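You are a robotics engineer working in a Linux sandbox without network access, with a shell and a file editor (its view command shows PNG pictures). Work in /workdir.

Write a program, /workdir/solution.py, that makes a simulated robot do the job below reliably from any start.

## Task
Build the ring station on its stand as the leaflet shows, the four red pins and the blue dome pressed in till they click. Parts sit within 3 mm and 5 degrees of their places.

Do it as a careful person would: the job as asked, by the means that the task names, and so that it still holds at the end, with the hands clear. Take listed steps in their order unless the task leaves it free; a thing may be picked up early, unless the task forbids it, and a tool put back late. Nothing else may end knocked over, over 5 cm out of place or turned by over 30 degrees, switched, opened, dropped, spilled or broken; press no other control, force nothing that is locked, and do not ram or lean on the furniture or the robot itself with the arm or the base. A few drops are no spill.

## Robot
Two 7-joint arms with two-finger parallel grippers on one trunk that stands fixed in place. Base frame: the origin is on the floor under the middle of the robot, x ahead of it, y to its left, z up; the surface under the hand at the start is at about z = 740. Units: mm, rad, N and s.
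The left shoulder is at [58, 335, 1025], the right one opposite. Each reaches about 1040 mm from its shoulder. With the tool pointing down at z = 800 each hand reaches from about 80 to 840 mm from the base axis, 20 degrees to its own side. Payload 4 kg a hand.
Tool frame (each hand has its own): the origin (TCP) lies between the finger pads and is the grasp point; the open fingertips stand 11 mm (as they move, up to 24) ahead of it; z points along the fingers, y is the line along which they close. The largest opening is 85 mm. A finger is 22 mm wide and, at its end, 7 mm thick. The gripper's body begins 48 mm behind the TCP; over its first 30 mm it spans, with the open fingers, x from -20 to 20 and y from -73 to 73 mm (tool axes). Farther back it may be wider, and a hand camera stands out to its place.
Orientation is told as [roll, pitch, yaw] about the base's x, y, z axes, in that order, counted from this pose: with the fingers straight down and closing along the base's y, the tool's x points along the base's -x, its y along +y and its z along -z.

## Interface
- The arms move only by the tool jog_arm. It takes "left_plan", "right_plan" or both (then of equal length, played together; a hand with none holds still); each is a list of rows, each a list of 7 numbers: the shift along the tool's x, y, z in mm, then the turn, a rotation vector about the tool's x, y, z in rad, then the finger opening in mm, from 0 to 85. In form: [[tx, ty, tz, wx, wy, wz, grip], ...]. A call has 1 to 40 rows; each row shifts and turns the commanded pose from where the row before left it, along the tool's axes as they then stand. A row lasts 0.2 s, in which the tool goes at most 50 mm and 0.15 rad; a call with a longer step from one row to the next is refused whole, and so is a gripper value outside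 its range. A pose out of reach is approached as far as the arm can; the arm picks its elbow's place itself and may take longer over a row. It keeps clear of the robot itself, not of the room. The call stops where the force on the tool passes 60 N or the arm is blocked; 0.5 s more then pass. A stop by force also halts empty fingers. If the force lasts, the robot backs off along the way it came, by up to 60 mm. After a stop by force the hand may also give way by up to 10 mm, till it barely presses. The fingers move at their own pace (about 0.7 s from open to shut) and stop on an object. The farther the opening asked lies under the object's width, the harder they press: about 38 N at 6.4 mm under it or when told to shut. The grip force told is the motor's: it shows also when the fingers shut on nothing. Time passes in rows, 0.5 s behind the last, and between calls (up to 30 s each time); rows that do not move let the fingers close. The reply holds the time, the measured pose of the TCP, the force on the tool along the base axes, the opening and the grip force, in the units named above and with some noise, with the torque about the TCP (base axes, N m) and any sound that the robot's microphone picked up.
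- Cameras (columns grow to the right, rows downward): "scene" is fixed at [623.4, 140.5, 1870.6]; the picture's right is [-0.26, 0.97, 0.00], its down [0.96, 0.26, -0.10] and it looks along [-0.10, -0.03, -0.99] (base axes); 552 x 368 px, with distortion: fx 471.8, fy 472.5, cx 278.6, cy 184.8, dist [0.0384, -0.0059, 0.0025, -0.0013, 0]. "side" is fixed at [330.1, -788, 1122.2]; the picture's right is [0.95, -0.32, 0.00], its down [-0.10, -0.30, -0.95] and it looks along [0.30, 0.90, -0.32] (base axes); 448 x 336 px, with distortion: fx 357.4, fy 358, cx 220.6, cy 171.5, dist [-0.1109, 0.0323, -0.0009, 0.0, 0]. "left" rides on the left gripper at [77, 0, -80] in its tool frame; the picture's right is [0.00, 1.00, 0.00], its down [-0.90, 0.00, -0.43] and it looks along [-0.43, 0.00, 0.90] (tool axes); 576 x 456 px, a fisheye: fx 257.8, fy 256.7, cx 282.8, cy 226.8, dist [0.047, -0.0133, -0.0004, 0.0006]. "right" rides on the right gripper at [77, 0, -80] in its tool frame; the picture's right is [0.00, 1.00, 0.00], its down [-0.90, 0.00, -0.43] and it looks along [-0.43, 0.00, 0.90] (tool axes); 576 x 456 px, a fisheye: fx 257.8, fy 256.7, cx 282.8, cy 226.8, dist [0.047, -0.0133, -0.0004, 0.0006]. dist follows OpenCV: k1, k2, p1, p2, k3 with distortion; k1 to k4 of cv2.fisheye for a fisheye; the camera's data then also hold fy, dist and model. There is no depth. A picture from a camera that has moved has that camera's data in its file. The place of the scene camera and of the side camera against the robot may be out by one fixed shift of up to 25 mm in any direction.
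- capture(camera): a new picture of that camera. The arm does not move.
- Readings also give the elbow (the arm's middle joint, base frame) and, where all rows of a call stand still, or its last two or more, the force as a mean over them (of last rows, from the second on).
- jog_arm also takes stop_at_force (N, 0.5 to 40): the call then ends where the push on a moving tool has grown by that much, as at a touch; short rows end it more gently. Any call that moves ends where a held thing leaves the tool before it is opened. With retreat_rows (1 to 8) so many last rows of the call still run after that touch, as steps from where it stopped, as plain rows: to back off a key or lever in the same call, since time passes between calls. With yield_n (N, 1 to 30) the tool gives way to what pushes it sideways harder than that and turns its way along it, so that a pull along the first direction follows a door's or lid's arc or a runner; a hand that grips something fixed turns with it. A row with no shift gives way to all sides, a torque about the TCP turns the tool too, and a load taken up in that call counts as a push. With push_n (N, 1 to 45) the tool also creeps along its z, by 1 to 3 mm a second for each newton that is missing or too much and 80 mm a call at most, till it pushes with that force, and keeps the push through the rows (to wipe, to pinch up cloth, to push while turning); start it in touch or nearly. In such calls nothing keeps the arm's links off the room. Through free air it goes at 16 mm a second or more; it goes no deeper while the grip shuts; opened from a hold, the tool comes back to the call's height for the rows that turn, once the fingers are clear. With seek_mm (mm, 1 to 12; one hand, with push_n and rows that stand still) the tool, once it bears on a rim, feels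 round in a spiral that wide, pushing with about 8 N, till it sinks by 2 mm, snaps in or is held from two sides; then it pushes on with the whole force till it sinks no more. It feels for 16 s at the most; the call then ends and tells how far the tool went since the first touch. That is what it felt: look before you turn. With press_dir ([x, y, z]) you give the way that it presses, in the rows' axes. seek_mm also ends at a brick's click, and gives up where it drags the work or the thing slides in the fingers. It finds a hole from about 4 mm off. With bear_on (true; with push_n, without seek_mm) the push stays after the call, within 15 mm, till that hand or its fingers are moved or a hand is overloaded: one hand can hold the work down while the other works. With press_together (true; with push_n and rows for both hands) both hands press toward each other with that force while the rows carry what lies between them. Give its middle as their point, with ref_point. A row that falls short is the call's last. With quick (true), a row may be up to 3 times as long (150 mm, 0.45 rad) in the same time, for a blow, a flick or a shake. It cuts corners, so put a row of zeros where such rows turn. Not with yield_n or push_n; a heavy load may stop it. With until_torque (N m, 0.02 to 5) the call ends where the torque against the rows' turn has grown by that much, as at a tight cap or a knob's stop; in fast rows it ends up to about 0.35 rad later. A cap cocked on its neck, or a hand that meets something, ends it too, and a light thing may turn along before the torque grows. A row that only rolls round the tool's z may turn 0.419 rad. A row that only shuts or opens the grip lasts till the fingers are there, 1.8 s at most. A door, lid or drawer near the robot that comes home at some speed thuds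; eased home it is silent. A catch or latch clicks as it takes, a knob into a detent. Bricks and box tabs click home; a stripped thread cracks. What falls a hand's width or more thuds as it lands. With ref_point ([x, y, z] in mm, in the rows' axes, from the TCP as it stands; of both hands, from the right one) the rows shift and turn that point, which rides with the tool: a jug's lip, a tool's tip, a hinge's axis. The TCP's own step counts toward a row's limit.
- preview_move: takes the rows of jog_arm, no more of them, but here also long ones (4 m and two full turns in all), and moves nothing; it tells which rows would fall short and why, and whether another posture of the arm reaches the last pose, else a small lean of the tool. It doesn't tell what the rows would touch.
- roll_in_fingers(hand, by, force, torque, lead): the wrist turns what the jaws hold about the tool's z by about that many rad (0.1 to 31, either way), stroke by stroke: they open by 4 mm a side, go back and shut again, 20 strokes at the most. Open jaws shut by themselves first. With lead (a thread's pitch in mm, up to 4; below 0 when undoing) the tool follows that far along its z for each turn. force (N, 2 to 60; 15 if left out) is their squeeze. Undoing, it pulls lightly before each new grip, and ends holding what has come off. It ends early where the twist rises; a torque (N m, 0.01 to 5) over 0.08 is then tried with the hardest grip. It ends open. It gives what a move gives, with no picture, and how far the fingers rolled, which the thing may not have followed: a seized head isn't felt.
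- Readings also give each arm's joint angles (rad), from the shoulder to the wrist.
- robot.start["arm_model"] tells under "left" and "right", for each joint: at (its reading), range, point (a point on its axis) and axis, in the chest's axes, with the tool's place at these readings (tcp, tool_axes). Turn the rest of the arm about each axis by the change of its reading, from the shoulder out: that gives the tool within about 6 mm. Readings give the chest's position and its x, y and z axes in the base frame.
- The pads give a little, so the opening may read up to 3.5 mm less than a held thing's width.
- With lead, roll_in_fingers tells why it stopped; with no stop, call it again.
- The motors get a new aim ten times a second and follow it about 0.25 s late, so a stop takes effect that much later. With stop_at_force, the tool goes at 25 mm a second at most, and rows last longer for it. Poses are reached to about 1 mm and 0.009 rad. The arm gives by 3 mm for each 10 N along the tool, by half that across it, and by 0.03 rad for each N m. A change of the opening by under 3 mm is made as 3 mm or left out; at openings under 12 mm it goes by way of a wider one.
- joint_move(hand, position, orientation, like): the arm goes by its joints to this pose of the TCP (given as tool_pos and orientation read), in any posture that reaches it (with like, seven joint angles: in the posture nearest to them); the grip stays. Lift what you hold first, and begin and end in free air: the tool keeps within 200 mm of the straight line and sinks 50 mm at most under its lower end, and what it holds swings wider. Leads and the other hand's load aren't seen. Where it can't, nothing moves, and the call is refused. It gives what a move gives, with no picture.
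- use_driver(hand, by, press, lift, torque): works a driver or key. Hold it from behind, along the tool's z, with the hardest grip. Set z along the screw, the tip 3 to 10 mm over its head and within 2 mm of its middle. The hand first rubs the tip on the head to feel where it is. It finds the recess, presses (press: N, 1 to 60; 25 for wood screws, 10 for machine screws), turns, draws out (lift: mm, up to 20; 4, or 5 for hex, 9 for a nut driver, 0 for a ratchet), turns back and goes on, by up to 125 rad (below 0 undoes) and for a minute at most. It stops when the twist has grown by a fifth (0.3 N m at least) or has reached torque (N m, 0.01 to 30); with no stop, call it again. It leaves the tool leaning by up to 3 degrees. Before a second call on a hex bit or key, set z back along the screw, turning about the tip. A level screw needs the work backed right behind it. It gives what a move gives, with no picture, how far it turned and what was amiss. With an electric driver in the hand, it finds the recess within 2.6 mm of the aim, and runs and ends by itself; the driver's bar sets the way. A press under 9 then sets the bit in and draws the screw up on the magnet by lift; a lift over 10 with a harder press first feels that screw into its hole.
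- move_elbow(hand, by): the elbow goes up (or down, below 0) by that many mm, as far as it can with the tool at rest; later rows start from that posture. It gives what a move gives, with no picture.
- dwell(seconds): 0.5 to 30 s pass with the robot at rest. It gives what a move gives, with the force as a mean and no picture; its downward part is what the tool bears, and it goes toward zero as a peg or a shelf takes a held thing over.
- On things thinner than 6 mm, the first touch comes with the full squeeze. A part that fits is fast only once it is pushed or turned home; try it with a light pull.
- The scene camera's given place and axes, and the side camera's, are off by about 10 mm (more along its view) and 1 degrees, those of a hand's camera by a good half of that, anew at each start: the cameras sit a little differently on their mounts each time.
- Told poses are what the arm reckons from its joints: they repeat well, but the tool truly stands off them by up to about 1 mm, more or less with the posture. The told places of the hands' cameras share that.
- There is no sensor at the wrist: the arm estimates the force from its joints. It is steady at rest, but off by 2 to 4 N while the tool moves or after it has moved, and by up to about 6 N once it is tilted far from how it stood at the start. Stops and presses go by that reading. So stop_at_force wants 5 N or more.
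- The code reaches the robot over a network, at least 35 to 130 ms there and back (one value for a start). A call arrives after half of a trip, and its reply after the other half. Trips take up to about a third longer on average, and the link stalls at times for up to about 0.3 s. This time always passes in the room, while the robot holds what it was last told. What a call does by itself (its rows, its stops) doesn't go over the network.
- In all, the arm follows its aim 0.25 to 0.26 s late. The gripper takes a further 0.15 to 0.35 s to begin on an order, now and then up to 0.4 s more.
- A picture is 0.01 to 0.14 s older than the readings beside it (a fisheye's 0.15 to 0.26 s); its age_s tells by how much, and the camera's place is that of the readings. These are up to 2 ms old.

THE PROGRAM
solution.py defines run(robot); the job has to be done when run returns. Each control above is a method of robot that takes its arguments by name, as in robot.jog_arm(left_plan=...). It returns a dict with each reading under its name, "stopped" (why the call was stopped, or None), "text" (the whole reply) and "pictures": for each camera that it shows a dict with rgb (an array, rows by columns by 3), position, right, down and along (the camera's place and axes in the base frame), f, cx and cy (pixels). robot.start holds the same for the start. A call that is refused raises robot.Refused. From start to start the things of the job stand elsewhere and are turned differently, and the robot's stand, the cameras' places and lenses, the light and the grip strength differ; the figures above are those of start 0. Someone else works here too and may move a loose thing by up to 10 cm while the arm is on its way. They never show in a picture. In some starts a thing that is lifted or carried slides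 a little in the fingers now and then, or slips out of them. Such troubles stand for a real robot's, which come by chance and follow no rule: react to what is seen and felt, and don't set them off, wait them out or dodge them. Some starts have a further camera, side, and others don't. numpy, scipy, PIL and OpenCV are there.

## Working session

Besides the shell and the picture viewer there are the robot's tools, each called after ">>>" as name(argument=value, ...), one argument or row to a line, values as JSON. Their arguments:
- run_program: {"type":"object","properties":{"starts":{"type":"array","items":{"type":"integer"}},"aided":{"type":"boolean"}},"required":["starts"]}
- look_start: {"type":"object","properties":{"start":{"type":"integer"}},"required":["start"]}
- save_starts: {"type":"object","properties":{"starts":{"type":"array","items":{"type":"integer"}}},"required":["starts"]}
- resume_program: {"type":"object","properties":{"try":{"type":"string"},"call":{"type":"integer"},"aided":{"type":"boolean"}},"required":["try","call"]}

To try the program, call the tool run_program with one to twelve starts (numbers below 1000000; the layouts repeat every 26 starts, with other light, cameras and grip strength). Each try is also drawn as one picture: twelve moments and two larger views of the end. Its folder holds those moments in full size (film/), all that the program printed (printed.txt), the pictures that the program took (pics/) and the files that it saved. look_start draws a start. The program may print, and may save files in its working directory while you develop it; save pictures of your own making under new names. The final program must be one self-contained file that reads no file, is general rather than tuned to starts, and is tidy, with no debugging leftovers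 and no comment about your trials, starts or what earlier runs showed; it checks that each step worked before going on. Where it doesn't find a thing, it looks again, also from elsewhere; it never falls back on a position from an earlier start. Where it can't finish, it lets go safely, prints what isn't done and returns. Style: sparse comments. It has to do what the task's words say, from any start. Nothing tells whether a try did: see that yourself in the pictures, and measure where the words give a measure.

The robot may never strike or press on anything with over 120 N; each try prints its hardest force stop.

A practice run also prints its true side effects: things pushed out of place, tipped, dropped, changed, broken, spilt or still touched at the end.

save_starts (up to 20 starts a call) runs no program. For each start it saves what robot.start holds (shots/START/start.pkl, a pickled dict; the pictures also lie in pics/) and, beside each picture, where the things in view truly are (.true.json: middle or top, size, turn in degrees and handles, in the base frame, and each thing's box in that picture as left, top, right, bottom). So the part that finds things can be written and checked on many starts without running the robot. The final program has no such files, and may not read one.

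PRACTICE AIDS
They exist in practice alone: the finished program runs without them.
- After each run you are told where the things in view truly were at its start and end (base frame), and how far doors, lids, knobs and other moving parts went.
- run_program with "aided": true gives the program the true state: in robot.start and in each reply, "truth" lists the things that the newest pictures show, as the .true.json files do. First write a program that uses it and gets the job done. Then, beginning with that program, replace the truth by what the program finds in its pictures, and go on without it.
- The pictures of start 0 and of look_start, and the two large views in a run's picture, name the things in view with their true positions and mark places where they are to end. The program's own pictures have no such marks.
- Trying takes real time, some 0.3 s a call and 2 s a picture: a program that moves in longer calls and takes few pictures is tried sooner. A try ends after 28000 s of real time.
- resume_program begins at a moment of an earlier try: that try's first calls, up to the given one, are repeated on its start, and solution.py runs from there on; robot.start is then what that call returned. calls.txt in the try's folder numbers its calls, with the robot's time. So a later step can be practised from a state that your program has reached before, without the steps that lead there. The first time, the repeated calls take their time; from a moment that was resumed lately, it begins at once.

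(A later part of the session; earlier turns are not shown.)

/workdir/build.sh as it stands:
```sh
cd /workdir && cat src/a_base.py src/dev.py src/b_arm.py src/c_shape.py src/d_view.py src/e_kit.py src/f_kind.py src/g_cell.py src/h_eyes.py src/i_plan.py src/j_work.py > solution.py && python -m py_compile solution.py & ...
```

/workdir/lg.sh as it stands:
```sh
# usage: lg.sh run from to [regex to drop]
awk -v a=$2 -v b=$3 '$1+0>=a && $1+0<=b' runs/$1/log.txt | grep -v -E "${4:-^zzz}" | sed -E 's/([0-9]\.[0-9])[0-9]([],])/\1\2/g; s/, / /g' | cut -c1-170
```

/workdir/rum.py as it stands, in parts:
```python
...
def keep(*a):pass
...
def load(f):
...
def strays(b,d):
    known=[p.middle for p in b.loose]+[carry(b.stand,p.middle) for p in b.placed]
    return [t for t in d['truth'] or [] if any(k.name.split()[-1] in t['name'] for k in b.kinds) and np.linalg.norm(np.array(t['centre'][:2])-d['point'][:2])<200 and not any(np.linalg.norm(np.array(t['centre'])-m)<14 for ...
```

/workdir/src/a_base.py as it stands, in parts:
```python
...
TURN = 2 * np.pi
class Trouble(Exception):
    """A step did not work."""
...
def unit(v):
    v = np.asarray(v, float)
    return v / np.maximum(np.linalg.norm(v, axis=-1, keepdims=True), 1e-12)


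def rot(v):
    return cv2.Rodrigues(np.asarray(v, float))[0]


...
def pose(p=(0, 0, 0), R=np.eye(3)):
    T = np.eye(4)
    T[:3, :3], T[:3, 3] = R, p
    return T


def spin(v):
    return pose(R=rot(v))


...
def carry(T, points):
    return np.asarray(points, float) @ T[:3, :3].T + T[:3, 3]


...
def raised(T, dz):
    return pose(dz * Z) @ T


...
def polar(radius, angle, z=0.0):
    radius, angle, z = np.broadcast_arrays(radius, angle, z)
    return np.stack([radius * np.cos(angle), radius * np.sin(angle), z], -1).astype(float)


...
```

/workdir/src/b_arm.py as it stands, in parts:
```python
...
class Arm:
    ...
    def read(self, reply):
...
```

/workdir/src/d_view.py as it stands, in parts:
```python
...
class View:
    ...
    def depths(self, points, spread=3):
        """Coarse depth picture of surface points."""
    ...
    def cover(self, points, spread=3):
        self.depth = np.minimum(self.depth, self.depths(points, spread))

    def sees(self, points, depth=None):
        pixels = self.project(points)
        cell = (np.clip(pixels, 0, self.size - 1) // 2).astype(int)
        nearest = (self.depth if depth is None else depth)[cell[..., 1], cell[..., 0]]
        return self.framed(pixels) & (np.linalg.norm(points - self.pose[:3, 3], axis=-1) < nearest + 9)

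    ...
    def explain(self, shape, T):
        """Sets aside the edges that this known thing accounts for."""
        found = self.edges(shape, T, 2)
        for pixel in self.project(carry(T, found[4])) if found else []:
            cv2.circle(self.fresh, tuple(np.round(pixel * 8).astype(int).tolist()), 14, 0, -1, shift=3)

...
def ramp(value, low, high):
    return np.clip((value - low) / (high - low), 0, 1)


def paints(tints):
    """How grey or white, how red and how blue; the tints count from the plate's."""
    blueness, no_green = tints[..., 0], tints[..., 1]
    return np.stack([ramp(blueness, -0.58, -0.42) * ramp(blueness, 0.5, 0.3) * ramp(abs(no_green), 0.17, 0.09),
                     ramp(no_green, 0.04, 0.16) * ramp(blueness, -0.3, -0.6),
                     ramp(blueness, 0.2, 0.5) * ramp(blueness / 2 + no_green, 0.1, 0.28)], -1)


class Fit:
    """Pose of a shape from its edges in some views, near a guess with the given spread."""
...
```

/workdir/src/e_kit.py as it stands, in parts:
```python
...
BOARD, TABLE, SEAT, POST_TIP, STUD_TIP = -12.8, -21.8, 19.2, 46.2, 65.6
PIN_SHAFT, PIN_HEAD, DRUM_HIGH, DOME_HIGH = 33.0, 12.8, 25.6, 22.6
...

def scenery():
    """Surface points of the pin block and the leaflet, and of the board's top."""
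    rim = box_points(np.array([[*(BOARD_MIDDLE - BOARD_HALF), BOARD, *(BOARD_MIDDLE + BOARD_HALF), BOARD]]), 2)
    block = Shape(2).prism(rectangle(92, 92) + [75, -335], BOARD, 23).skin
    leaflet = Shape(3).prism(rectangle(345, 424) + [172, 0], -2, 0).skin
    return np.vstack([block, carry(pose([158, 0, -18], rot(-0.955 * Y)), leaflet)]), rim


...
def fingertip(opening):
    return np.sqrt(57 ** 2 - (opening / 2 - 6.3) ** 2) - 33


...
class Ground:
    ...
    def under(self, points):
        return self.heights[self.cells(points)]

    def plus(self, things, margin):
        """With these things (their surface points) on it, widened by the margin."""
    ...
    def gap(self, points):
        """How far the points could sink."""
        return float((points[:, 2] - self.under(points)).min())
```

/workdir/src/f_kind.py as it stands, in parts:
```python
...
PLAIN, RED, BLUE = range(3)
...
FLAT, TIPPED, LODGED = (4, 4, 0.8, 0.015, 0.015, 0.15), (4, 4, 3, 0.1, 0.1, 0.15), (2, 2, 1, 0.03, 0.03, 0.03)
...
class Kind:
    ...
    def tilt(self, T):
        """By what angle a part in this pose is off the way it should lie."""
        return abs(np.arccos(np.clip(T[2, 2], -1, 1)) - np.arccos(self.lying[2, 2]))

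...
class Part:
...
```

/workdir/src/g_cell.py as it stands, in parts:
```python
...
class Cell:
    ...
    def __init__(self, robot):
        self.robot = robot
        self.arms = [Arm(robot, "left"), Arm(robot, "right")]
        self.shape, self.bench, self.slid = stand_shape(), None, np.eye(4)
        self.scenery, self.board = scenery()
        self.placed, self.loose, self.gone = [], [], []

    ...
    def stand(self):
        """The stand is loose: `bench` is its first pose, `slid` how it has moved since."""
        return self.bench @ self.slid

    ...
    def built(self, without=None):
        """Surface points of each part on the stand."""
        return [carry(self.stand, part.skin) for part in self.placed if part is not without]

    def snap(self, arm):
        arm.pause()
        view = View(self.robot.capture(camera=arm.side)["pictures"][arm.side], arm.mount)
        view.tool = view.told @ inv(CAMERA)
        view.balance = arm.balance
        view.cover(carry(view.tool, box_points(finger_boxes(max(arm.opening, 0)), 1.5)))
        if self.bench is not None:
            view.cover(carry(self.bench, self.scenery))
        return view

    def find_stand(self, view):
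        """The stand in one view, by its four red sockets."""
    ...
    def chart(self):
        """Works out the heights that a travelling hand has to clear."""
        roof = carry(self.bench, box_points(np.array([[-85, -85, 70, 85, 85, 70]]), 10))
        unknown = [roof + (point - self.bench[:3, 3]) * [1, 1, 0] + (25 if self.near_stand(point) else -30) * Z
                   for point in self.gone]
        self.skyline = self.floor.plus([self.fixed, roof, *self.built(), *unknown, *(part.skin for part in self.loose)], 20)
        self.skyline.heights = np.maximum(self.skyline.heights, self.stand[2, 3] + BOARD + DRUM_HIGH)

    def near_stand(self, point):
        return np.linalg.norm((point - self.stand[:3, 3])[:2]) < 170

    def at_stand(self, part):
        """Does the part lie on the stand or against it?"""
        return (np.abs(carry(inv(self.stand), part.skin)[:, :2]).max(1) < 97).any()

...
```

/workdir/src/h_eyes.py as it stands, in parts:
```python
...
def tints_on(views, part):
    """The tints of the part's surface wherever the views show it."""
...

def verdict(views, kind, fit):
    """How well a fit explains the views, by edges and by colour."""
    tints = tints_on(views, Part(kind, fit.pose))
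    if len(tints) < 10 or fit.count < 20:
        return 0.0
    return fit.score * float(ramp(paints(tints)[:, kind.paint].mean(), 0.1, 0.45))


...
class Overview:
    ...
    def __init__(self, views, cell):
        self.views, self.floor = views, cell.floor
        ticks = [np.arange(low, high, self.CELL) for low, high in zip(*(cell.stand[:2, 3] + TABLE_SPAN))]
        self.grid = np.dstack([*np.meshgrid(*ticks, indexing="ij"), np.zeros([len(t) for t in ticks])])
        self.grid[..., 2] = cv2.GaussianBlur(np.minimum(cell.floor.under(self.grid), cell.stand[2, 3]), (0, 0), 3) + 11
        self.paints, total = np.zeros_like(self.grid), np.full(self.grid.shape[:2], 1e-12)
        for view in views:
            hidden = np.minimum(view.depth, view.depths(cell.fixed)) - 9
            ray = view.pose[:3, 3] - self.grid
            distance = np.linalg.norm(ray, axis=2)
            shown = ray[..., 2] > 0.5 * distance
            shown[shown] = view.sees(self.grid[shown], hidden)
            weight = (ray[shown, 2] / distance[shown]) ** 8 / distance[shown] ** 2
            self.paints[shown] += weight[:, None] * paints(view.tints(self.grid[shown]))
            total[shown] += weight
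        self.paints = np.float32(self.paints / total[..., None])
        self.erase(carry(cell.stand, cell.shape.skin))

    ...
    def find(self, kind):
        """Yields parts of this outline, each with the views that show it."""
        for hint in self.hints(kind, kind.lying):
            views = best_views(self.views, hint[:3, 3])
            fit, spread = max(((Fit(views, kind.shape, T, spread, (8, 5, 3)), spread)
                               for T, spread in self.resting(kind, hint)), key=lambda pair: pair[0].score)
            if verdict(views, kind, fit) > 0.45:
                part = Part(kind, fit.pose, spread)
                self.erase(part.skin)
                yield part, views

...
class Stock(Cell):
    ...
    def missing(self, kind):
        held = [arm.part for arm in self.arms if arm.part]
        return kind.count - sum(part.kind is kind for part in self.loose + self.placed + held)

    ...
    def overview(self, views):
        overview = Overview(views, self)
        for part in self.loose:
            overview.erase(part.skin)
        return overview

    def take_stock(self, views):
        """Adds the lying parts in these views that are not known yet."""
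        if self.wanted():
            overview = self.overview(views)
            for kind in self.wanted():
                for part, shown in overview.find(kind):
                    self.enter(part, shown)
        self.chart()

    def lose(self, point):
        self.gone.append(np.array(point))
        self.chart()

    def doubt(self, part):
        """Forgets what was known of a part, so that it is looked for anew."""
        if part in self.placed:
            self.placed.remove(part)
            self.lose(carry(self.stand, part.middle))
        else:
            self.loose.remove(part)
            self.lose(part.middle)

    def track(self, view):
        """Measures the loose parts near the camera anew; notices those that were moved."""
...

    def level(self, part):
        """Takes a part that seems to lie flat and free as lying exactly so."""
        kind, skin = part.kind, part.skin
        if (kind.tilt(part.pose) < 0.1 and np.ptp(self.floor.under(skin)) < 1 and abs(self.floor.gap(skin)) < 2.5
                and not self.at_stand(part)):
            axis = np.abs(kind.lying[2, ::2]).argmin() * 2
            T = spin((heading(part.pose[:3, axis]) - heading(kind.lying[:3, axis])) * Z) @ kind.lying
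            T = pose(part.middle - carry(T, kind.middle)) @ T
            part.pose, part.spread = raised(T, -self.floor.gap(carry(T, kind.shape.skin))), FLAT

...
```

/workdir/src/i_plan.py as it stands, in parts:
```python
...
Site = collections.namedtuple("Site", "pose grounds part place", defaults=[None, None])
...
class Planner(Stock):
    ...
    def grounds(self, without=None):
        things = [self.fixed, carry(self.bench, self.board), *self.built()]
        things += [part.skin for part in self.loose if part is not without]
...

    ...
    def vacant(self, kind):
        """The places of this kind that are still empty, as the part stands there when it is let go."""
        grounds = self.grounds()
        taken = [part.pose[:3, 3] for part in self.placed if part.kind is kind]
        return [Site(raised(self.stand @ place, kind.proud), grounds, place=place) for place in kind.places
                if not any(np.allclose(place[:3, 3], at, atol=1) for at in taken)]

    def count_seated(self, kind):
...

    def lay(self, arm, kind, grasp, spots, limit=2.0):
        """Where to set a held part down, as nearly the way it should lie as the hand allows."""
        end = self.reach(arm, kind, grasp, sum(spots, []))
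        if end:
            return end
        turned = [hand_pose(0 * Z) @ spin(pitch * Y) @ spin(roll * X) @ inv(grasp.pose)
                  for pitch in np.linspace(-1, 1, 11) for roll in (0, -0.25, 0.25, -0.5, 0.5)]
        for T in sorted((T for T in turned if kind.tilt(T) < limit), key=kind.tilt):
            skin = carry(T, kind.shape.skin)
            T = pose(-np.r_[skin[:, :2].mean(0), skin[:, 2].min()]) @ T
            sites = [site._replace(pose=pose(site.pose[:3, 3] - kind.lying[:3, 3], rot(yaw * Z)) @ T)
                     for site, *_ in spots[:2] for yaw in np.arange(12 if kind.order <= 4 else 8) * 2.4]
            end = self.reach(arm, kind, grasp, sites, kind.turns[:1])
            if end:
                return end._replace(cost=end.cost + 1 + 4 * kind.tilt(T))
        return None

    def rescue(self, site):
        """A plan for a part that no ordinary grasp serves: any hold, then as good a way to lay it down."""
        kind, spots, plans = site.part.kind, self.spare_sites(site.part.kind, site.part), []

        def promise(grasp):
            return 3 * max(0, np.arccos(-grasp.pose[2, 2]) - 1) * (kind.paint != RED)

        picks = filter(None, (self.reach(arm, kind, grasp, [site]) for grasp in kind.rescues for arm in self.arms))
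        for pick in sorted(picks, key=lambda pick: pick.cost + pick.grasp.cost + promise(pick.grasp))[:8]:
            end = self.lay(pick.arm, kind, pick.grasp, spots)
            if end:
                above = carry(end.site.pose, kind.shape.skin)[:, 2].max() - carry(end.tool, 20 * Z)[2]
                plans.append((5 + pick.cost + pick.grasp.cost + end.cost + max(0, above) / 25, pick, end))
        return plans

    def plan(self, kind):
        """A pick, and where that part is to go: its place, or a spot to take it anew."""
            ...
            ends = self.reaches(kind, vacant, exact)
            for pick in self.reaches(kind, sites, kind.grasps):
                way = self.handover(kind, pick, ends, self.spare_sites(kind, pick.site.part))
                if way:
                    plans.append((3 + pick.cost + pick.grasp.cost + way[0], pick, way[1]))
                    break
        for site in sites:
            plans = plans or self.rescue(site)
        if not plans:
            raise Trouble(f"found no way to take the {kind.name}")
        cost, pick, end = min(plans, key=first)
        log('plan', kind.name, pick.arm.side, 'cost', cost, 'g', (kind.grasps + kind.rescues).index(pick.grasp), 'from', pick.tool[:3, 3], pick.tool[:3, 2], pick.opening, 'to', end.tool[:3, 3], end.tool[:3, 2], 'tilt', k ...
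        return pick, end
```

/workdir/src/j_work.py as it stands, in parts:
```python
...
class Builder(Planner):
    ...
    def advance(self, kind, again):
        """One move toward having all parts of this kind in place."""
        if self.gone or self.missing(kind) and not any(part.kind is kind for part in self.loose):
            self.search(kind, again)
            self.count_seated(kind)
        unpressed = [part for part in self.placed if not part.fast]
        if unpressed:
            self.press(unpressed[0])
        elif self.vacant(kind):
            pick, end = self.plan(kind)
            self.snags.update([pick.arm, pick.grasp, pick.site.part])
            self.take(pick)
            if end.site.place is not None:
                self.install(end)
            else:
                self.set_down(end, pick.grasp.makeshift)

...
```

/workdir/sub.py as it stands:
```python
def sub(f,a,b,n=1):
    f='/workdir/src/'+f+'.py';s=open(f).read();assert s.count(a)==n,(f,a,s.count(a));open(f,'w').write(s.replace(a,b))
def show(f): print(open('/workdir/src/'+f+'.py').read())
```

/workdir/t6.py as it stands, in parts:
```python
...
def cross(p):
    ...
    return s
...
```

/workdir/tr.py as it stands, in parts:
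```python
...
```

View /workdir/v/a.png

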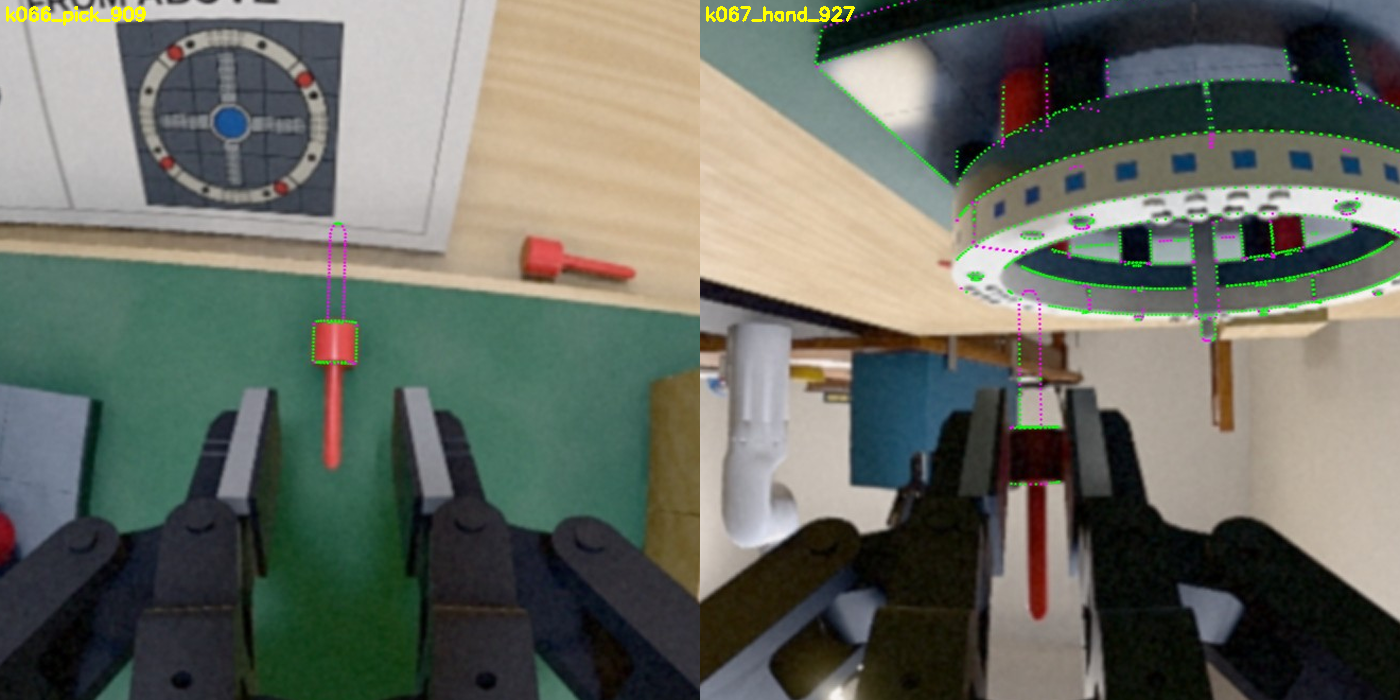

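```bash
cd /workdir; sh lg.sh 019_start112 470 495 "step" | cut -c1-170; ls runs/019_start112/k* | awk -F_ '{t=$NF+0; if (t>=480 && t<=495) print}'; k=$(ls runs/019_start112/k*_490.jpg | head -1); cp $k v/a.jpg; python -c "
import cv2;im=cv2.imread('v/a.jpg');cv2.imwrite('v/a.png',cv2.resize(im,None,fx=.8,fy=.8))"
```

```text
490 lost red pin [776.1 -73.3 755.6] 0.14 0.03
490 found red pin [804.2 -73.7 757.2] 0.23
runs/019_start112/k034_pick_490.jpg
```

View /workdir/v/a.png

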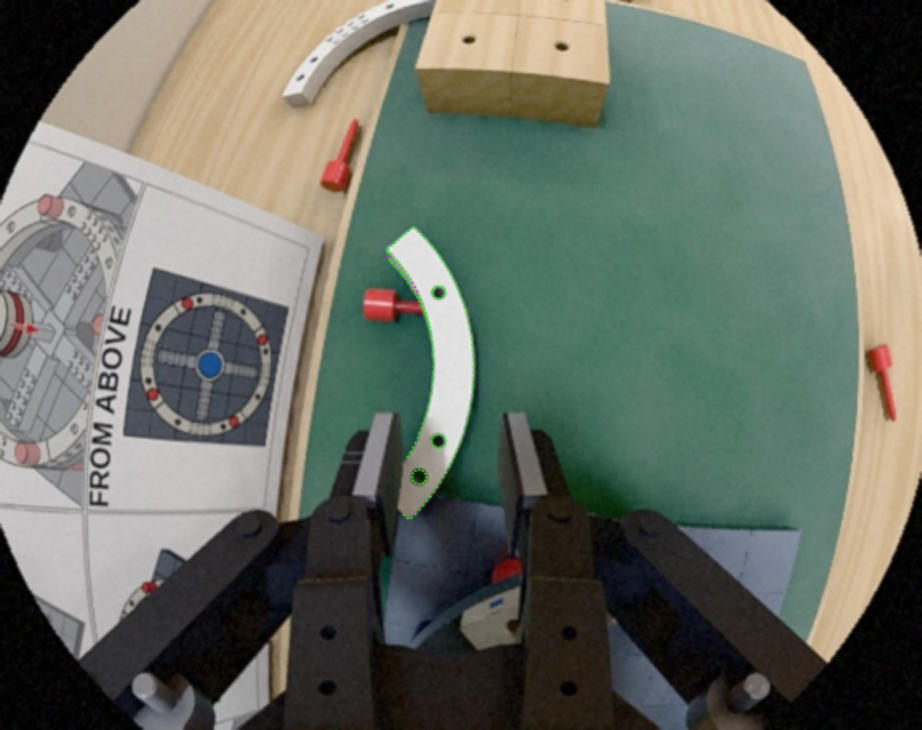

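```bash
cd /workdir; cp -r src src_bak_ctx5; cat > /tmp/e1.py <<'EOF'
import sys;sys.path.insert(0,'/workdir')
from sub import sub
sub('h_eyes','''def verdict(views, kind, fit):
    """How well a fit explains the views, by edges and by colour."""
    tints = tints_on(views, Part(kind, fit.pose))
    if len(tints) < 10 or fit.count < 20:
        return 0.0
    return fit.score * float(ramp(paints(tints)[:, kind.paint].mean(), 0.1, 0.45))
''','''def shaft_redness(views, T, ways):
    """How red the views are along a pin's shaft, for each way in which it might point from the head."""
    points = carry(T, PIN_HEAD / 2 * Z) + ways[:, None] * np.linspace(12, 34, 8)[:, None]
    seen = np.array([view.sees(points) for view in views])
    red = np.array([paints(view.tints(points.reshape(-1, 3)))[:, RED] for view in views]).reshape(seen.shape)
    return ((red * seen).sum((0, 2)) + 1) / (seen.sum((0, 2)) + 2)


def swivelled(views, T):
    """A pin's pose, turned about its head till the shaft lies where the views are red."""
    ways = np.vstack([polar(np.cos(rise), np.arange(0, TURN, 0.12 / np.cos(rise)), np.sin(rise))
                      for rise in np.linspace(-1.5, 1.5, 26)])
    way = ways[shaft_redness(views, T, ways).argmax()]
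    across = unit(np.cross(way, Z))
    return pose(carry(T, PIN_HEAD / 2 * Z) + PIN_HEAD / 2 * way, np.column_stack([across, np.cross(across, way), -way]))


def verdict(views, kind, fit):
    """How well a fit explains the views, by edges and by colour."""
    tints = tints_on(views, Part(kind, fit.pose))
    if len(tints) < 10 or fit.count < 20:
        return 0.0
    painted = paints(tints)[:, kind.paint].mean()
    if kind.paint == RED:
        painted = min(painted, shaft_redness(views, fit.pose, -fit.pose[None, :3, 2])[0])
    return fit.score * float(ramp(painted, 0.1, 0.45))
''')
sub('e_kit','''def scenery():
    """Surface points of the pin block and the leaflet, and of the board's top."""''','''def scenery():
    """Surface points of the pin block, of the leaflet and of the board's top."""''')
sub('e_kit','''    return np.vstack([block, carry(pose([158, 0, -18], rot(-0.955 * Y)), leaflet)]), rim''','''    return block, carry(pose([158, 0, -18], rot(-0.955 * Y)), leaflet), rim''')
sub('g_cell','''        self.scenery, self.board = scenery()
''','''        block, self.leaflet, self.board = scenery()
        self.scenery = np.vstack([block, self.leaflet])
''')
sub('g_cell','''            view.cover(carry(self.bench, self.scenery))
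        return view
''','''            view.cover(carry(self.bench, self.scenery))
            view.ignore(carry(self.bench, self.leaflet))
        return view
''')
sub('d_view','''    def sees(self, points, depth=None):''','''    def ignore(self, points):
        """Sets aside whatever is drawn on the surface with these points."""
        rows, columns = np.indices(self.fresh.shape) // 2
        self.fresh *= self.depths(points)[rows, columns] == 1e4

    def sees(self, points, depth=None):''')
EOF
python /tmp/e1.py; grep -n "fresh" src/*.py | cut -c1-140
```

```text
src/d_view.py:17:        self.fresh = np.ones(self.size[::-1], np.float32)
src/d_view.py:54:        rows, columns = np.indices(self.fresh.shape) // 2
src/d_view.py:55:        self.fresh *= self.depths(points)[rows, columns] == 1e4
src/d_view.py:75:        keep &= sample(self.fresh, self.project(places)) > 0.5
src/d_view.py:91:        worth = peak * edge_worth(middle) * sample(self.fresh, line[:, 1:-1])
src/d_view.py:100:            cv2.circle(self.fresh, tuple(np.round(pixel * 8).astype(int).tolist()), 14, 0, -1, shift=3)
src/d_view.py:107:        rows, columns = np.nonzero(strength * self.fresh > 0.012)
src/dev.py:36:    vs = [dict(pose=v.pose, rgb=np.float16(v.rgb), focal=v.focal, centre=v.centre, lens=v.lens, balance=v.balance, size=v.size
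```

```bash
cd /workdir; cat > /tmp/e2.py <<'EOF'
import sys;sys.path.insert(0,'/workdir')
from sub import sub
sub('g_cell','''            view.ignore(carry(self.bench, self.leaflet))
''','')
sub('h_eyes','''            hidden = np.minimum(view.depth, view.depths(cell.fixed)) - 9
''','''            hidden = np.minimum(view.depth, view.depths(cell.fixed)) - 9
            hidden[view.depths(carry(cell.bench, cell.leaflet)) < 1e4] = 0
''')
sub('h_eyes','''            if verdict(views, kind, fit) > 0.45:
                part = Part(kind, fit.pose, spread)
''','''            part = Part(kind, fit.pose, spread)
            if kind.tilt(part.pose) < 0.55 and verdict(views, kind, fit) > 0.45:
''')
sub('h_eyes','''        return kind.count - sum(part.kind is kind for part in self.loose + self.placed + held)''',
'''        return max(0, kind.count - sum(part.kind is kind for part in self.loose + self.placed + held))''')
sub('h_eyes','''            for part in self.loose:
                view.explain(part.kind.shape, part.pose)
        return views

    def rummage(self, views, kind, point):
        """A part near the point, however it has come to rest; None if none is seen."""
        found = []
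        for T in likely_poses(views, kind, point, self.floor):
            fit = Fit(views, kind.shape, T, (3, 3, 3, 0.12, 0.12, 0.12), (7, 4, 3))
            sunk = -self.floor.gap(carry(fit.pose, kind.shape.skin))
            found.append((verdict(views, kind, fit) * min(1, fit.count / (30 * len(views))) * ramp(sunk, 9, 3), fit.pose))
        found.sort(key=first, reverse=True)  # DEV
''','''            for part in self.loose:
                view.explain(part.kind.shape, part.pose)
            view.ignore(carry(self.bench, self.leaflet))
            view.cover(carry(self.stand, self.shape.skin))
        return views

    def rummage(self, views, kind, point, places=()):
        """A part near the point or on one of the places, however it has come to rest; None if none is seen."""
        solid, roof = self.floor.plus([self.fixed, *(part.skin for part in self.loose)], 1), self.floor.plus(self.built(), 1)
        support = solid.plus(self.built(), 1).plus([], 0)

        def weighed(start):
            fit = Fit(views, kind.shape, start, (3, 3, 3, 0.12, 0.12, 0.12), (7, 4, 3))
            skin = carry(fit.pose, kind.shape.skin[kind.shape.skin[:, 2] >= 0])
            height = skin[:, 2]
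            buried = (height < solid.under(skin) - 2) | (height > self.stand[2, 3] + SEAT) & (height < roof.under(skin) - 2)
            afloat = support.gap(carry(fit.pose, kind.shape.skin)) - 14 * (kind.tilt(fit.pose) > 1.4)
            likely = ramp(buried.mean(), 0.4, 0.2) * ramp(afloat, 9, 4) * min(1, fit.count / (30 * len(views)))
            log('      ', verdict(views, kind, fit), fit.score, fit.count, buried.mean(), afloat, carry(fit.pose, kind.middle), v=3) if verdict(views, kind, fit) > .3 else 0  # DEV
            return likely * verdict(views, kind, fit), fit.score * likely, fit.pose

        found = [weighed(T) for T in [*likely_poses(views, kind, point, self.floor), *places]]
        if kind.paint == RED:
            found += [weighed(swivelled(views, T)) for *_, T in sorted(found, key=lambda one: -one[1])[:6]]
        found = [(a, c) for a, b, c in found]
        found.sort(key=first, reverse=True)  # DEV
''')
EOF
python /tmp/e2.py; sh build.sh
cat > t12.py <<'EOF'
exec(open('/workdir/rum.py').read())
lp=likely_poses
for f in sys.argv[1:]:
    b,d,views=load(f)
    for v in views: v.ignore(carry(b.bench,b.leaflet)); v.cover(carry(b.stand,b.shape.skin))
    print(f[5:],len(b.placed),[(t['name'].split()[-1],[round(x) for x in t['centre']],t['tilt']) for t in strays(b,d)],'nt' if not d['truth'] else '')
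    out=[]
    for k in (0,2,3,4,5):
        kind=b.kinds[k];cache=f[:-4]+'_lq%d.npy'%k
        def likely_poses(*a):
            if not os.path.exists(cache): np.save(cache,np.array(lp(*a)))
            return np.load(cache)
        res=[]
        def log(*a,**kw):
            if a[0]=='rummage': res.append(a[2][0])
            elif os.environ.get('V'): print('   ',*[np.round(x,2).tolist() if isinstance(x,(np.ndarray,float,np.floating)) else x for x in a])
        b.rummage(views,kind,d['point'])
        if res[0][0]>.25: out.append('%s%s %.2f %s'%(kind.name[-5:],'*' if k in d['wanted'] else '',res[0][0],[int(x) for x in res[0][1]]))
    print('      ',' | '.join(out),flush=True)
EOF
ls runs/*/rum_*.pkl | awk -F/ '{print $2}' | uniq -c
```

```text
1937 solution.py
      1 018_start101
      1 018_start102
      3 018_start103
      2 018_start104
      3 018_start105
      6 018_start106
      2 018_start107
     29 019_start109
     27 019_start110
      1 019_start111
      7 019_start112
```

```bash
cd /workdir; cat > /tmp/e3.py <<'EOF'
import sys;sys.path.insert(0,'/workdir')
from sub import sub
sub('h_eyes',''' - 14 * (kind.tilt(fit.pose) > 1.4)''','')
sub('h_eyes','''solid.plus(self.built(), 1).plus([], 0)''','''solid.plus(self.built(), 1)''')
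EOF
python /tmp/e3.py; sh build.sh; A=$(ls runs/019_start109/rum_*.pkl | awk 'NR%3==1'; ls runs/019_start111/rum_*.pkl; ls runs/018_start10[1-4]/rum_*.pkl); Bq=$(ls runs/019_start110/rum_*.pkl | awk 'NR%3==1'; ls runs/019_start112/rum_*.pkl; ls runs/018_start105/rum_*.pkl); (python t12.py $A > /tmp/a.txt 2>&1 &  python t12.py $Bq > /tmp/b.txt 2>&1; wait); cat /tmp/a.txt /tmp/b.txt | cut -c1-170
```

```text
1937 solution.py
019_start109/rum_1002.pkl 5 [('beam', [603, 0, 801], 0)] 
        beam* 0.65 [602, 0, 801] | d pin 0.31 [713, -59, 765] |  dome 0.26 [650, -154, 777]
019_start109/rum_1352.pkl 5 [('beam', [439, -115, 747], 0)] 
        beam* 0.69 [436, -116, 746]
019_start109/rum_1695.pkl 5 [('beam', [436, -129, 747], 0)] 
        beam* 0.70 [434, -127, 746]
019_start109/rum_1870.pkl 6 [('beam', [603, 0, 801], 0), ('beam', [423, 16, 758], 90)] 
        beam* 0.63 [424, 15, 756]
019_start109/rum_2177.pkl 6 [('beam', [440, 117, 747], 0)] 
        beam* 0.67 [438, 117, 746]
019_start109/rum_2506.pkl 6 [('beam', [437, -128, 747], 0)] 
        beam* 0.69 [435, -126, 746]
019_start109/rum_2724.pkl 6 [('beam', [435, 129, 747], 0)] 
        beam* 0.69 [435, 127, 746]
019_start109/rum_3088.pkl 6 [('beam', [440, 116, 747], 0)] 
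        beam* 0.66 [439, 117, 747]
019_start109/rum_521.pkl 2 [('beam', [421, 172, 746], 0)] 
        beam* 0.77 [422, 174, 746]
019_start109/rum_773.pkl 3 [('beam', [426, -8, 746], 0)] 
        beam* 0.77 [427, -7, 746]
019_start111/rum_207.pkl 1 [('beam', [703, 81, 768], 180)] 
        beam* 0.66 [702, 82, 768]
018_start101/rum_890.pkl 14 [] nt
        dome* 0.91 [621, -194, 757]
018_start102/rum_315.pkl 4 [] nt
        beam* 0.78 [404, 19, 746]
018_start103/rum_1000.pkl 14 [] nt
        beam 0.36 [525, 75, 770] |  dome* 0.84 [400, -1, 747]
018_start103/rum_241.pkl 3 [] nt
        beam* 0.76 [556, 394, 755]
018_start103/rum_946.pkl 14 [] nt
        beam 0.29 [689, 89, 797] |  dome* 0.82 [628, 107, 833]
018_start104/rum_669.pkl 10 [] nt
        beam 0.27 [529, 99, 766] | d pin* 0.76 [403, -6, 747]
018_start104/rum_868.pkl 11 [] nt
       d pin* 0.74 [382, 17, 747]
019_start110/rum_1075.pkl 5 [('beam', [381, -117, 747], 0)] 
        beam* 0.70 [379, -119, 746] | d pin 0.30 [519, -185, 766]
019_start110/rum_1414.pkl 5 [('beam', [377, -128, 747], 0)] 
        beam* 0.70 [376, -127, 746]
019_start110/rum_172.pkl 0 [('beam', [574, 1, 787], 0)] 
        beam* 0.56 [572, -1, 787]
019_start110/rum_2006.pkl 6 [('beam', [381, -117, 747], 0)] 
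        beam* 0.70 [379, -119, 746]
019_start110/rum_232.pkl 1 [('beam', [591, 192, 755], 0)] 
        beam* 0.84 [592, 194, 755]
019_start110/rum_2559.pkl 6 [('beam', [554, 50, 801], 0), ('beam', [378, 128, 747], 0)] 
        beam* 0.68 [377, 126, 746]
019_start110/rum_2905.pkl 6 [('beam', [554, 50, 801], 0), ('beam', [370, 110, 747], 0)] 
        beam* 0.73 [370, 112, 746]
019_start110/rum_422.pkl 3 [('beam', [625, 20, 780], 90)] 
        beam* 0.60 [625, 21, 778] | cross 0.26 [614, 27, 776]
019_start110/rum_713.pkl 4 [('beam', [523, -73, 762], 14)] 
        beam* 0.85 [523, -75, 760] | d pin 0.36 [683, 91, 771]
019_start112/rum_1042.pkl 8 [('pin', [669, 170, 769], 90)] 
       d pin* 0.61 [662, 167, 767]
019_start112/rum_356.pkl 5 [('beam', [659, -73, 756], 0)] 
        beam* 0.80 [661, -75, 755]
019_start112/rum_463.pkl 6 [('beam', [767, -49, 763], 170)] 
        beam* 0.82 [765, -50, 763] | d pin 0.51 [796, -77, 751]
019_start112/rum_549.pkl 6 [('beam', [453, -36, 758], 90)] 
        beam* 0.76 [454, -36, 756] | cross 0.27 [451, -35, 752]
019_start112/rum_663.pkl 6 [('beam', [434, 42, 758], 90)] 
        beam* 0.72 [435, 42, 756]
019_start112/rum_740.pkl 6 [('beam', [435, 27, 747], 0)] 
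        beam* 0.72 [434, 28, 746]
019_start112/rum_846.pkl 7 [('beam', [785, 19, 756], 0), ('pin', [780, -75, 756], 90)] 
        beam* 0.79 [788, 18, 755] | d pin 0.60 [788, -72, 761] | drum 0.28 [804, 42, 762]
018_start105/rum_584.pkl 9 [] nt
       d pin* 0.75 [460, 121, 746]
018_start105/rum_782.pkl 11 [] nt
       d pin* 0.76 [458, -1, 747]
018_start105/rum_982.pkl 14 [] nt
        dome* 0.93 [645, -320, 757]
```

```bash
cd /workdir; cat > /tmp/e4.py <<'EOF'
import sys,re;sys.path.insert(0,'/workdir')
from sub import sub
s=open('/workdir/src/h_eyes.py').read()
a=s.index('    def rummage(');b=s.index('    def level(')
s=s[:a]+'''    def open_places(self, kind):
        taken = [part.pose[:3, 3] for part in self.placed if part.kind is kind]
        return [place for place in kind.places if not any(np.allclose(place[:3, 3], at, atol=1) for at in taken)]

    def rummage(self, views, kind, point):
        """A part near the point, however it has come to rest; None if none is seen."""
        solid = self.floor.plus([self.fixed, *(part.skin for part in self.loose)], 1)
        roof, support = self.floor.plus(self.built(), 1), solid.plus(self.built(), 1)

        def weighed(start):
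            fit = Fit(views, kind.shape, start, (3, 3, 3, 0.12, 0.12, 0.12), (7, 4, 3))
            skin = carry(fit.pose, kind.shape.skin)
            bulk = skin[kind.shape.skin[:, 2] >= 0]
            height = bulk[:, 2] + 2
            buried = (height < solid.under(bulk)) | (height > self.stand[2, 3] + SEAT + 2) & (height < roof.under(bulk))
            likely = ramp(buried.mean(), 0.4, 0.2) * ramp(support.gap(skin), 9, 4) * min(1, fit.count / (30 * len(views)))
            return likely * verdict(views, kind, fit), likely * fit.score, fit.pose

        starts = likely_poses(views, kind, point, self.floor)
        if self.near_stand(point):
            places = self.open_places(kind) or self.open_places(self.kinds[1])
            starts += [raised(self.stand @ place, proud) for place in places for proud in {0, kind.proud}]
        found = [weighed(T) for T in starts]
        if kind.paint == RED:
            found += [weighed(swivelled(views, T)) for *_, T in sorted(found, key=lambda one: -one[1])[:6]]
        found.sort(key=first, reverse=True)  # DEV
        log('rummage', kind.name, [(round(s, 2), carry(T, kind.middle).round().tolist()) for s, _, T in found[:3]])  # DEV
        for view in views: keep('rum', view, [(kind.shape, found[0][2])])  # DEV
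        score, _, T = max(found, key=first)
        return Part(kind, T, LODGED) if score > 0.4 else None

'''+s[b:]
open('/workdir/src/h_eyes.py','w').write(s)
sub('i_plan','''        grounds = self.grounds()
        taken = [part.pose[:3, 3] for part in self.placed if part.kind is kind]
        return [Site(raised(self.stand @ place, kind.proud), grounds, place=place) for place in kind.places
                if not any(np.allclose(place[:3, 3], at, atol=1) for at in taken)]
''','''        grounds = self.grounds()
        return [Site(raised(self.stand @ place, kind.proud), grounds, place=place) for place in self.open_places(kind)]
''')
sub('i_plan','''    def lay(self, arm, kind, grasp, spots, limit=2.0):''','''    def lay(self, arm, kind, grasp, spots, limit=4.0):''')
sub('i_plan','''            end = self.lay(pick.arm, kind, pick.grasp, spots)
''','''            end = self.lay(pick.arm, kind, pick.grasp, spots, 4.0 if self.at_stand(site.part) else 2.0)
''')
sub('i_plan','''        if not plans:
            raise Trouble(f"found no way''','''        if not plans:
            self.doubt(sites[0].part)
            raise Trouble(f"found no way''')
sub('j_work','''        if self.gone or self.missing(kind) and not any(part.kind is kind for part in self.loose):''',
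'''        if self.gone or self.missing(kind) and (again > 3 or not any(part.kind is kind for part in self.loose)):''')
EOF
python /tmp/e4.py; sed -i 's/return np.load(cache)/return list(np.load(cache))/' t12.py; sh build.sh
cat > t13.py <<'EOF'
# coverage of pins lying on the plate
exec(open('/workdir/rum.py').read())
b,d,views=load(sys.argv[1]);kind=b.kinds[2];rng=np.random.default_rng(1)
print(b.stand[:3,3],len(b.placed))
from scipy.spatial import cKDTree
st=b.shape.skin;tree=cKDTree(st[(st[:,2]>1)])
rest=spin(-0.155*Y)@kind.lying  # tip down
if carry(rest,[0,0,-33])[2]>carry(rest,[0,0,0])[2]: rest=spin(0.155*Y)@kind.lying
if os.environ.get('FLAT'): rest=kind.lying
rest=raised(rest,-carry(rest,kind.shape.skin)[:,2].min())
res=[];loose=list(b.loose)
while len(res)<int(sys.argv[2]):
    p=rng.uniform(-100,100,2);yaw=rng.uniform(0,TURN)
    T=pose([*p,0],rot(yaw*Z))@rest;sk=carry(T,kind.shape.skin);head=carry(T,[0,0,6.4])
    if tree.query(sk)[0].min()<1.3 or np.abs(carry(T,kind.middle)[:2]).max()>96: continue
    part=Part(kind,b.stand@T,LODGED);b.loose=loose+[part];b.gone=[];b.chart();t0=time.time()
    try: pick,end=b.plan(kind);ok='%s g%d z%.0f'%(pick.arm.side[0],(kind.grasps+kind.rescues).index(pick.grasp),carry(pick.tool,fingertip(pick.grasp.width)*Z)[2]-b.stand[2,3])
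    except Trouble as e: ok='NO'
    res.append((np.hypot(*head[:2]),np.hypot(*carry(T,[0,0,-33])[:2]),ok,time.time()-t0))
for r in sorted(res): print('%.0f/%.0f %s'%r[:3],end='; ')
print(np.mean([r[2]!='NO' for r in res]),np.mean([r[3] for r in res]))
EOF
python t13.py runs/019_start112/rum_1042.pkl 50
```

```text
1942 solution.py
[674.66 100.43 761.36] 8
27/49 l g116 z6; 27/52 l g116 z6; 31/66 l g71 z5; 32/69 l g71 z5; 33/64 l g121 z7; 33/70 l g66 z5; 34/45 l g114 z5; 35/73 l g2 z6; 37/65 l g124 z7; 41/76 l g65 z5; 46/85 r g9 z10; 47/34 l g5 z8; 50/35 l g76 z5; 51/62 NO; 52/90 l g76 z3; 52/81 NO; 55/90 r g74 z3; 57/85 NO; 57/22 l g106 z4; 57/47 NO; 60/33 l g291 z7; 61/58 NO; 62/38 l g291 z6; 63/69 NO; 64/62 NO; 72/56 NO; 73/103 l g113 z5; 76/65 NO; 77/107 l g116 z5; 82/51 r g119 z5; 86/119 l g21 z-2; 87/125 l g20 z-2; 98/85 NO; 99/127 r g34 z4; 102/80 NO; 103/118 r g37 z3; 103/89 r g260 z8; 105/143 r g29 z4; 106/109 NO; 106/68 l g79 z3; 107/90 l g132 z5; 108/143 l g29 z4; 108/138 l g71 z5; 109/116 r g9 z10; 111/105 l g17 z10; 119/86 l g9 z8; 121/89 r g104 z6; 123/145 l g6 z8; 131/95 r g9 z8; 132/113 r g9 z8; 0.76 0.909393138885498
```

```bash
cd /workdir; cat > /tmp/e5.py <<'EOF'
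import sys,re;sys.path.insert(0,'/workdir')
from sub import sub
sub('f_kind','''    holds = [(0, head + along * X, 1.5, (0, 0.35, 0.6)) for along in (21, 32)]
    for skew, cost in ((0, 1.5), (0.25, 2), (-0.25, 2), (0.7, 3), (-0.7, 3), (1.1, 2), (-1.1, 2)):
        holds += [(TURN / 4 + skew, head + polar(aside, skew + TURN / 4) + 12 * X * (abs(skew) < 0.5),
                   cost + abs(aside) / 7, pitches) for aside, pitches in ((0, (0, 0.3, 0.55)), (-6, (0,)), (6, (0,)))]
''','''    holds = [(0, head + along * X, 1.5, (0, 0.35, 0.6)) for along in (-8, 8, 21, 32, 40)]
    for skew, cost in ((0, 1.5), (0.25, 2), (-0.25, 2), (0.7, 3), (-0.7, 3), (1.1, 2), (-1.1, 2)):
        holds += [(TURN / 4 + skew, head + polar(aside, skew + TURN / 4) + 12 * X * (abs(skew) < 0.5),
                   cost + abs(aside) / 7, (0, 0.3, 0.55)) for aside in (0, -8, 8)]
''')
EOF
python /tmp/e5.py; sh build.sh; python t13.py runs/019_start112/rum_1042.pkl 50;  echo '{"red pin":0.6,"spoke cross":0.9,"drum":0.9,"blue dome":0.9}' > drops.json
```

```text
1942 solution.py
[674.66 100.43 761.36] 8
27/49 l g217 z7; 27/52 l g214 z7; 31/66 l g101 z5; 32/69 l g101 z5; 33/64 l g183 z4; 33/70 l g96 z5; 34/45 l g214 z7; 35/73 l g2 z6; 37/65 l g202 z7; 41/76 l g95 z5; 46/85 r g9 z10; 47/34 l g5 z8; 50/35 l g135 z7; 51/62 l g270 z10; 52/90 l g34 z8; 52/81 l g193 z7; 55/90 r g172 z5; 57/85 l g257 z9; 57/22 l g196 z7; 57/47 NO; 60/33 r g185 z8; 61/58 NO; 62/38 l g433 z6; 63/69 NO; 64/62 NO; 72/56 NO; 73/103 l g143 z5; 76/65 NO; 77/107 l g258 z3; 82/51 r g149 z5; 86/119 l g27 z-3; 87/125 l g24 z-2; 98/85 NO; 99/127 r g52 z1; 102/80 r g193 z7; 103/118 r g55 z3; 103/89 r g270 z9; 105/143 l g77 z2; 106/109 l g130 z7; 106/68 l g34 z7; 107/90 l g242 z4; 108/143 l g40 z6; 108/138 l g101 z5; 109/116 r g9 z10; 111/105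 l g17 z10; 119/86 l g9 z8; 121/89 l g189 z8; 123/145 l g6 z8; 131/95 r g9 z8; 132/113 r g9 z8; 0.86 1.2514215803146362
```

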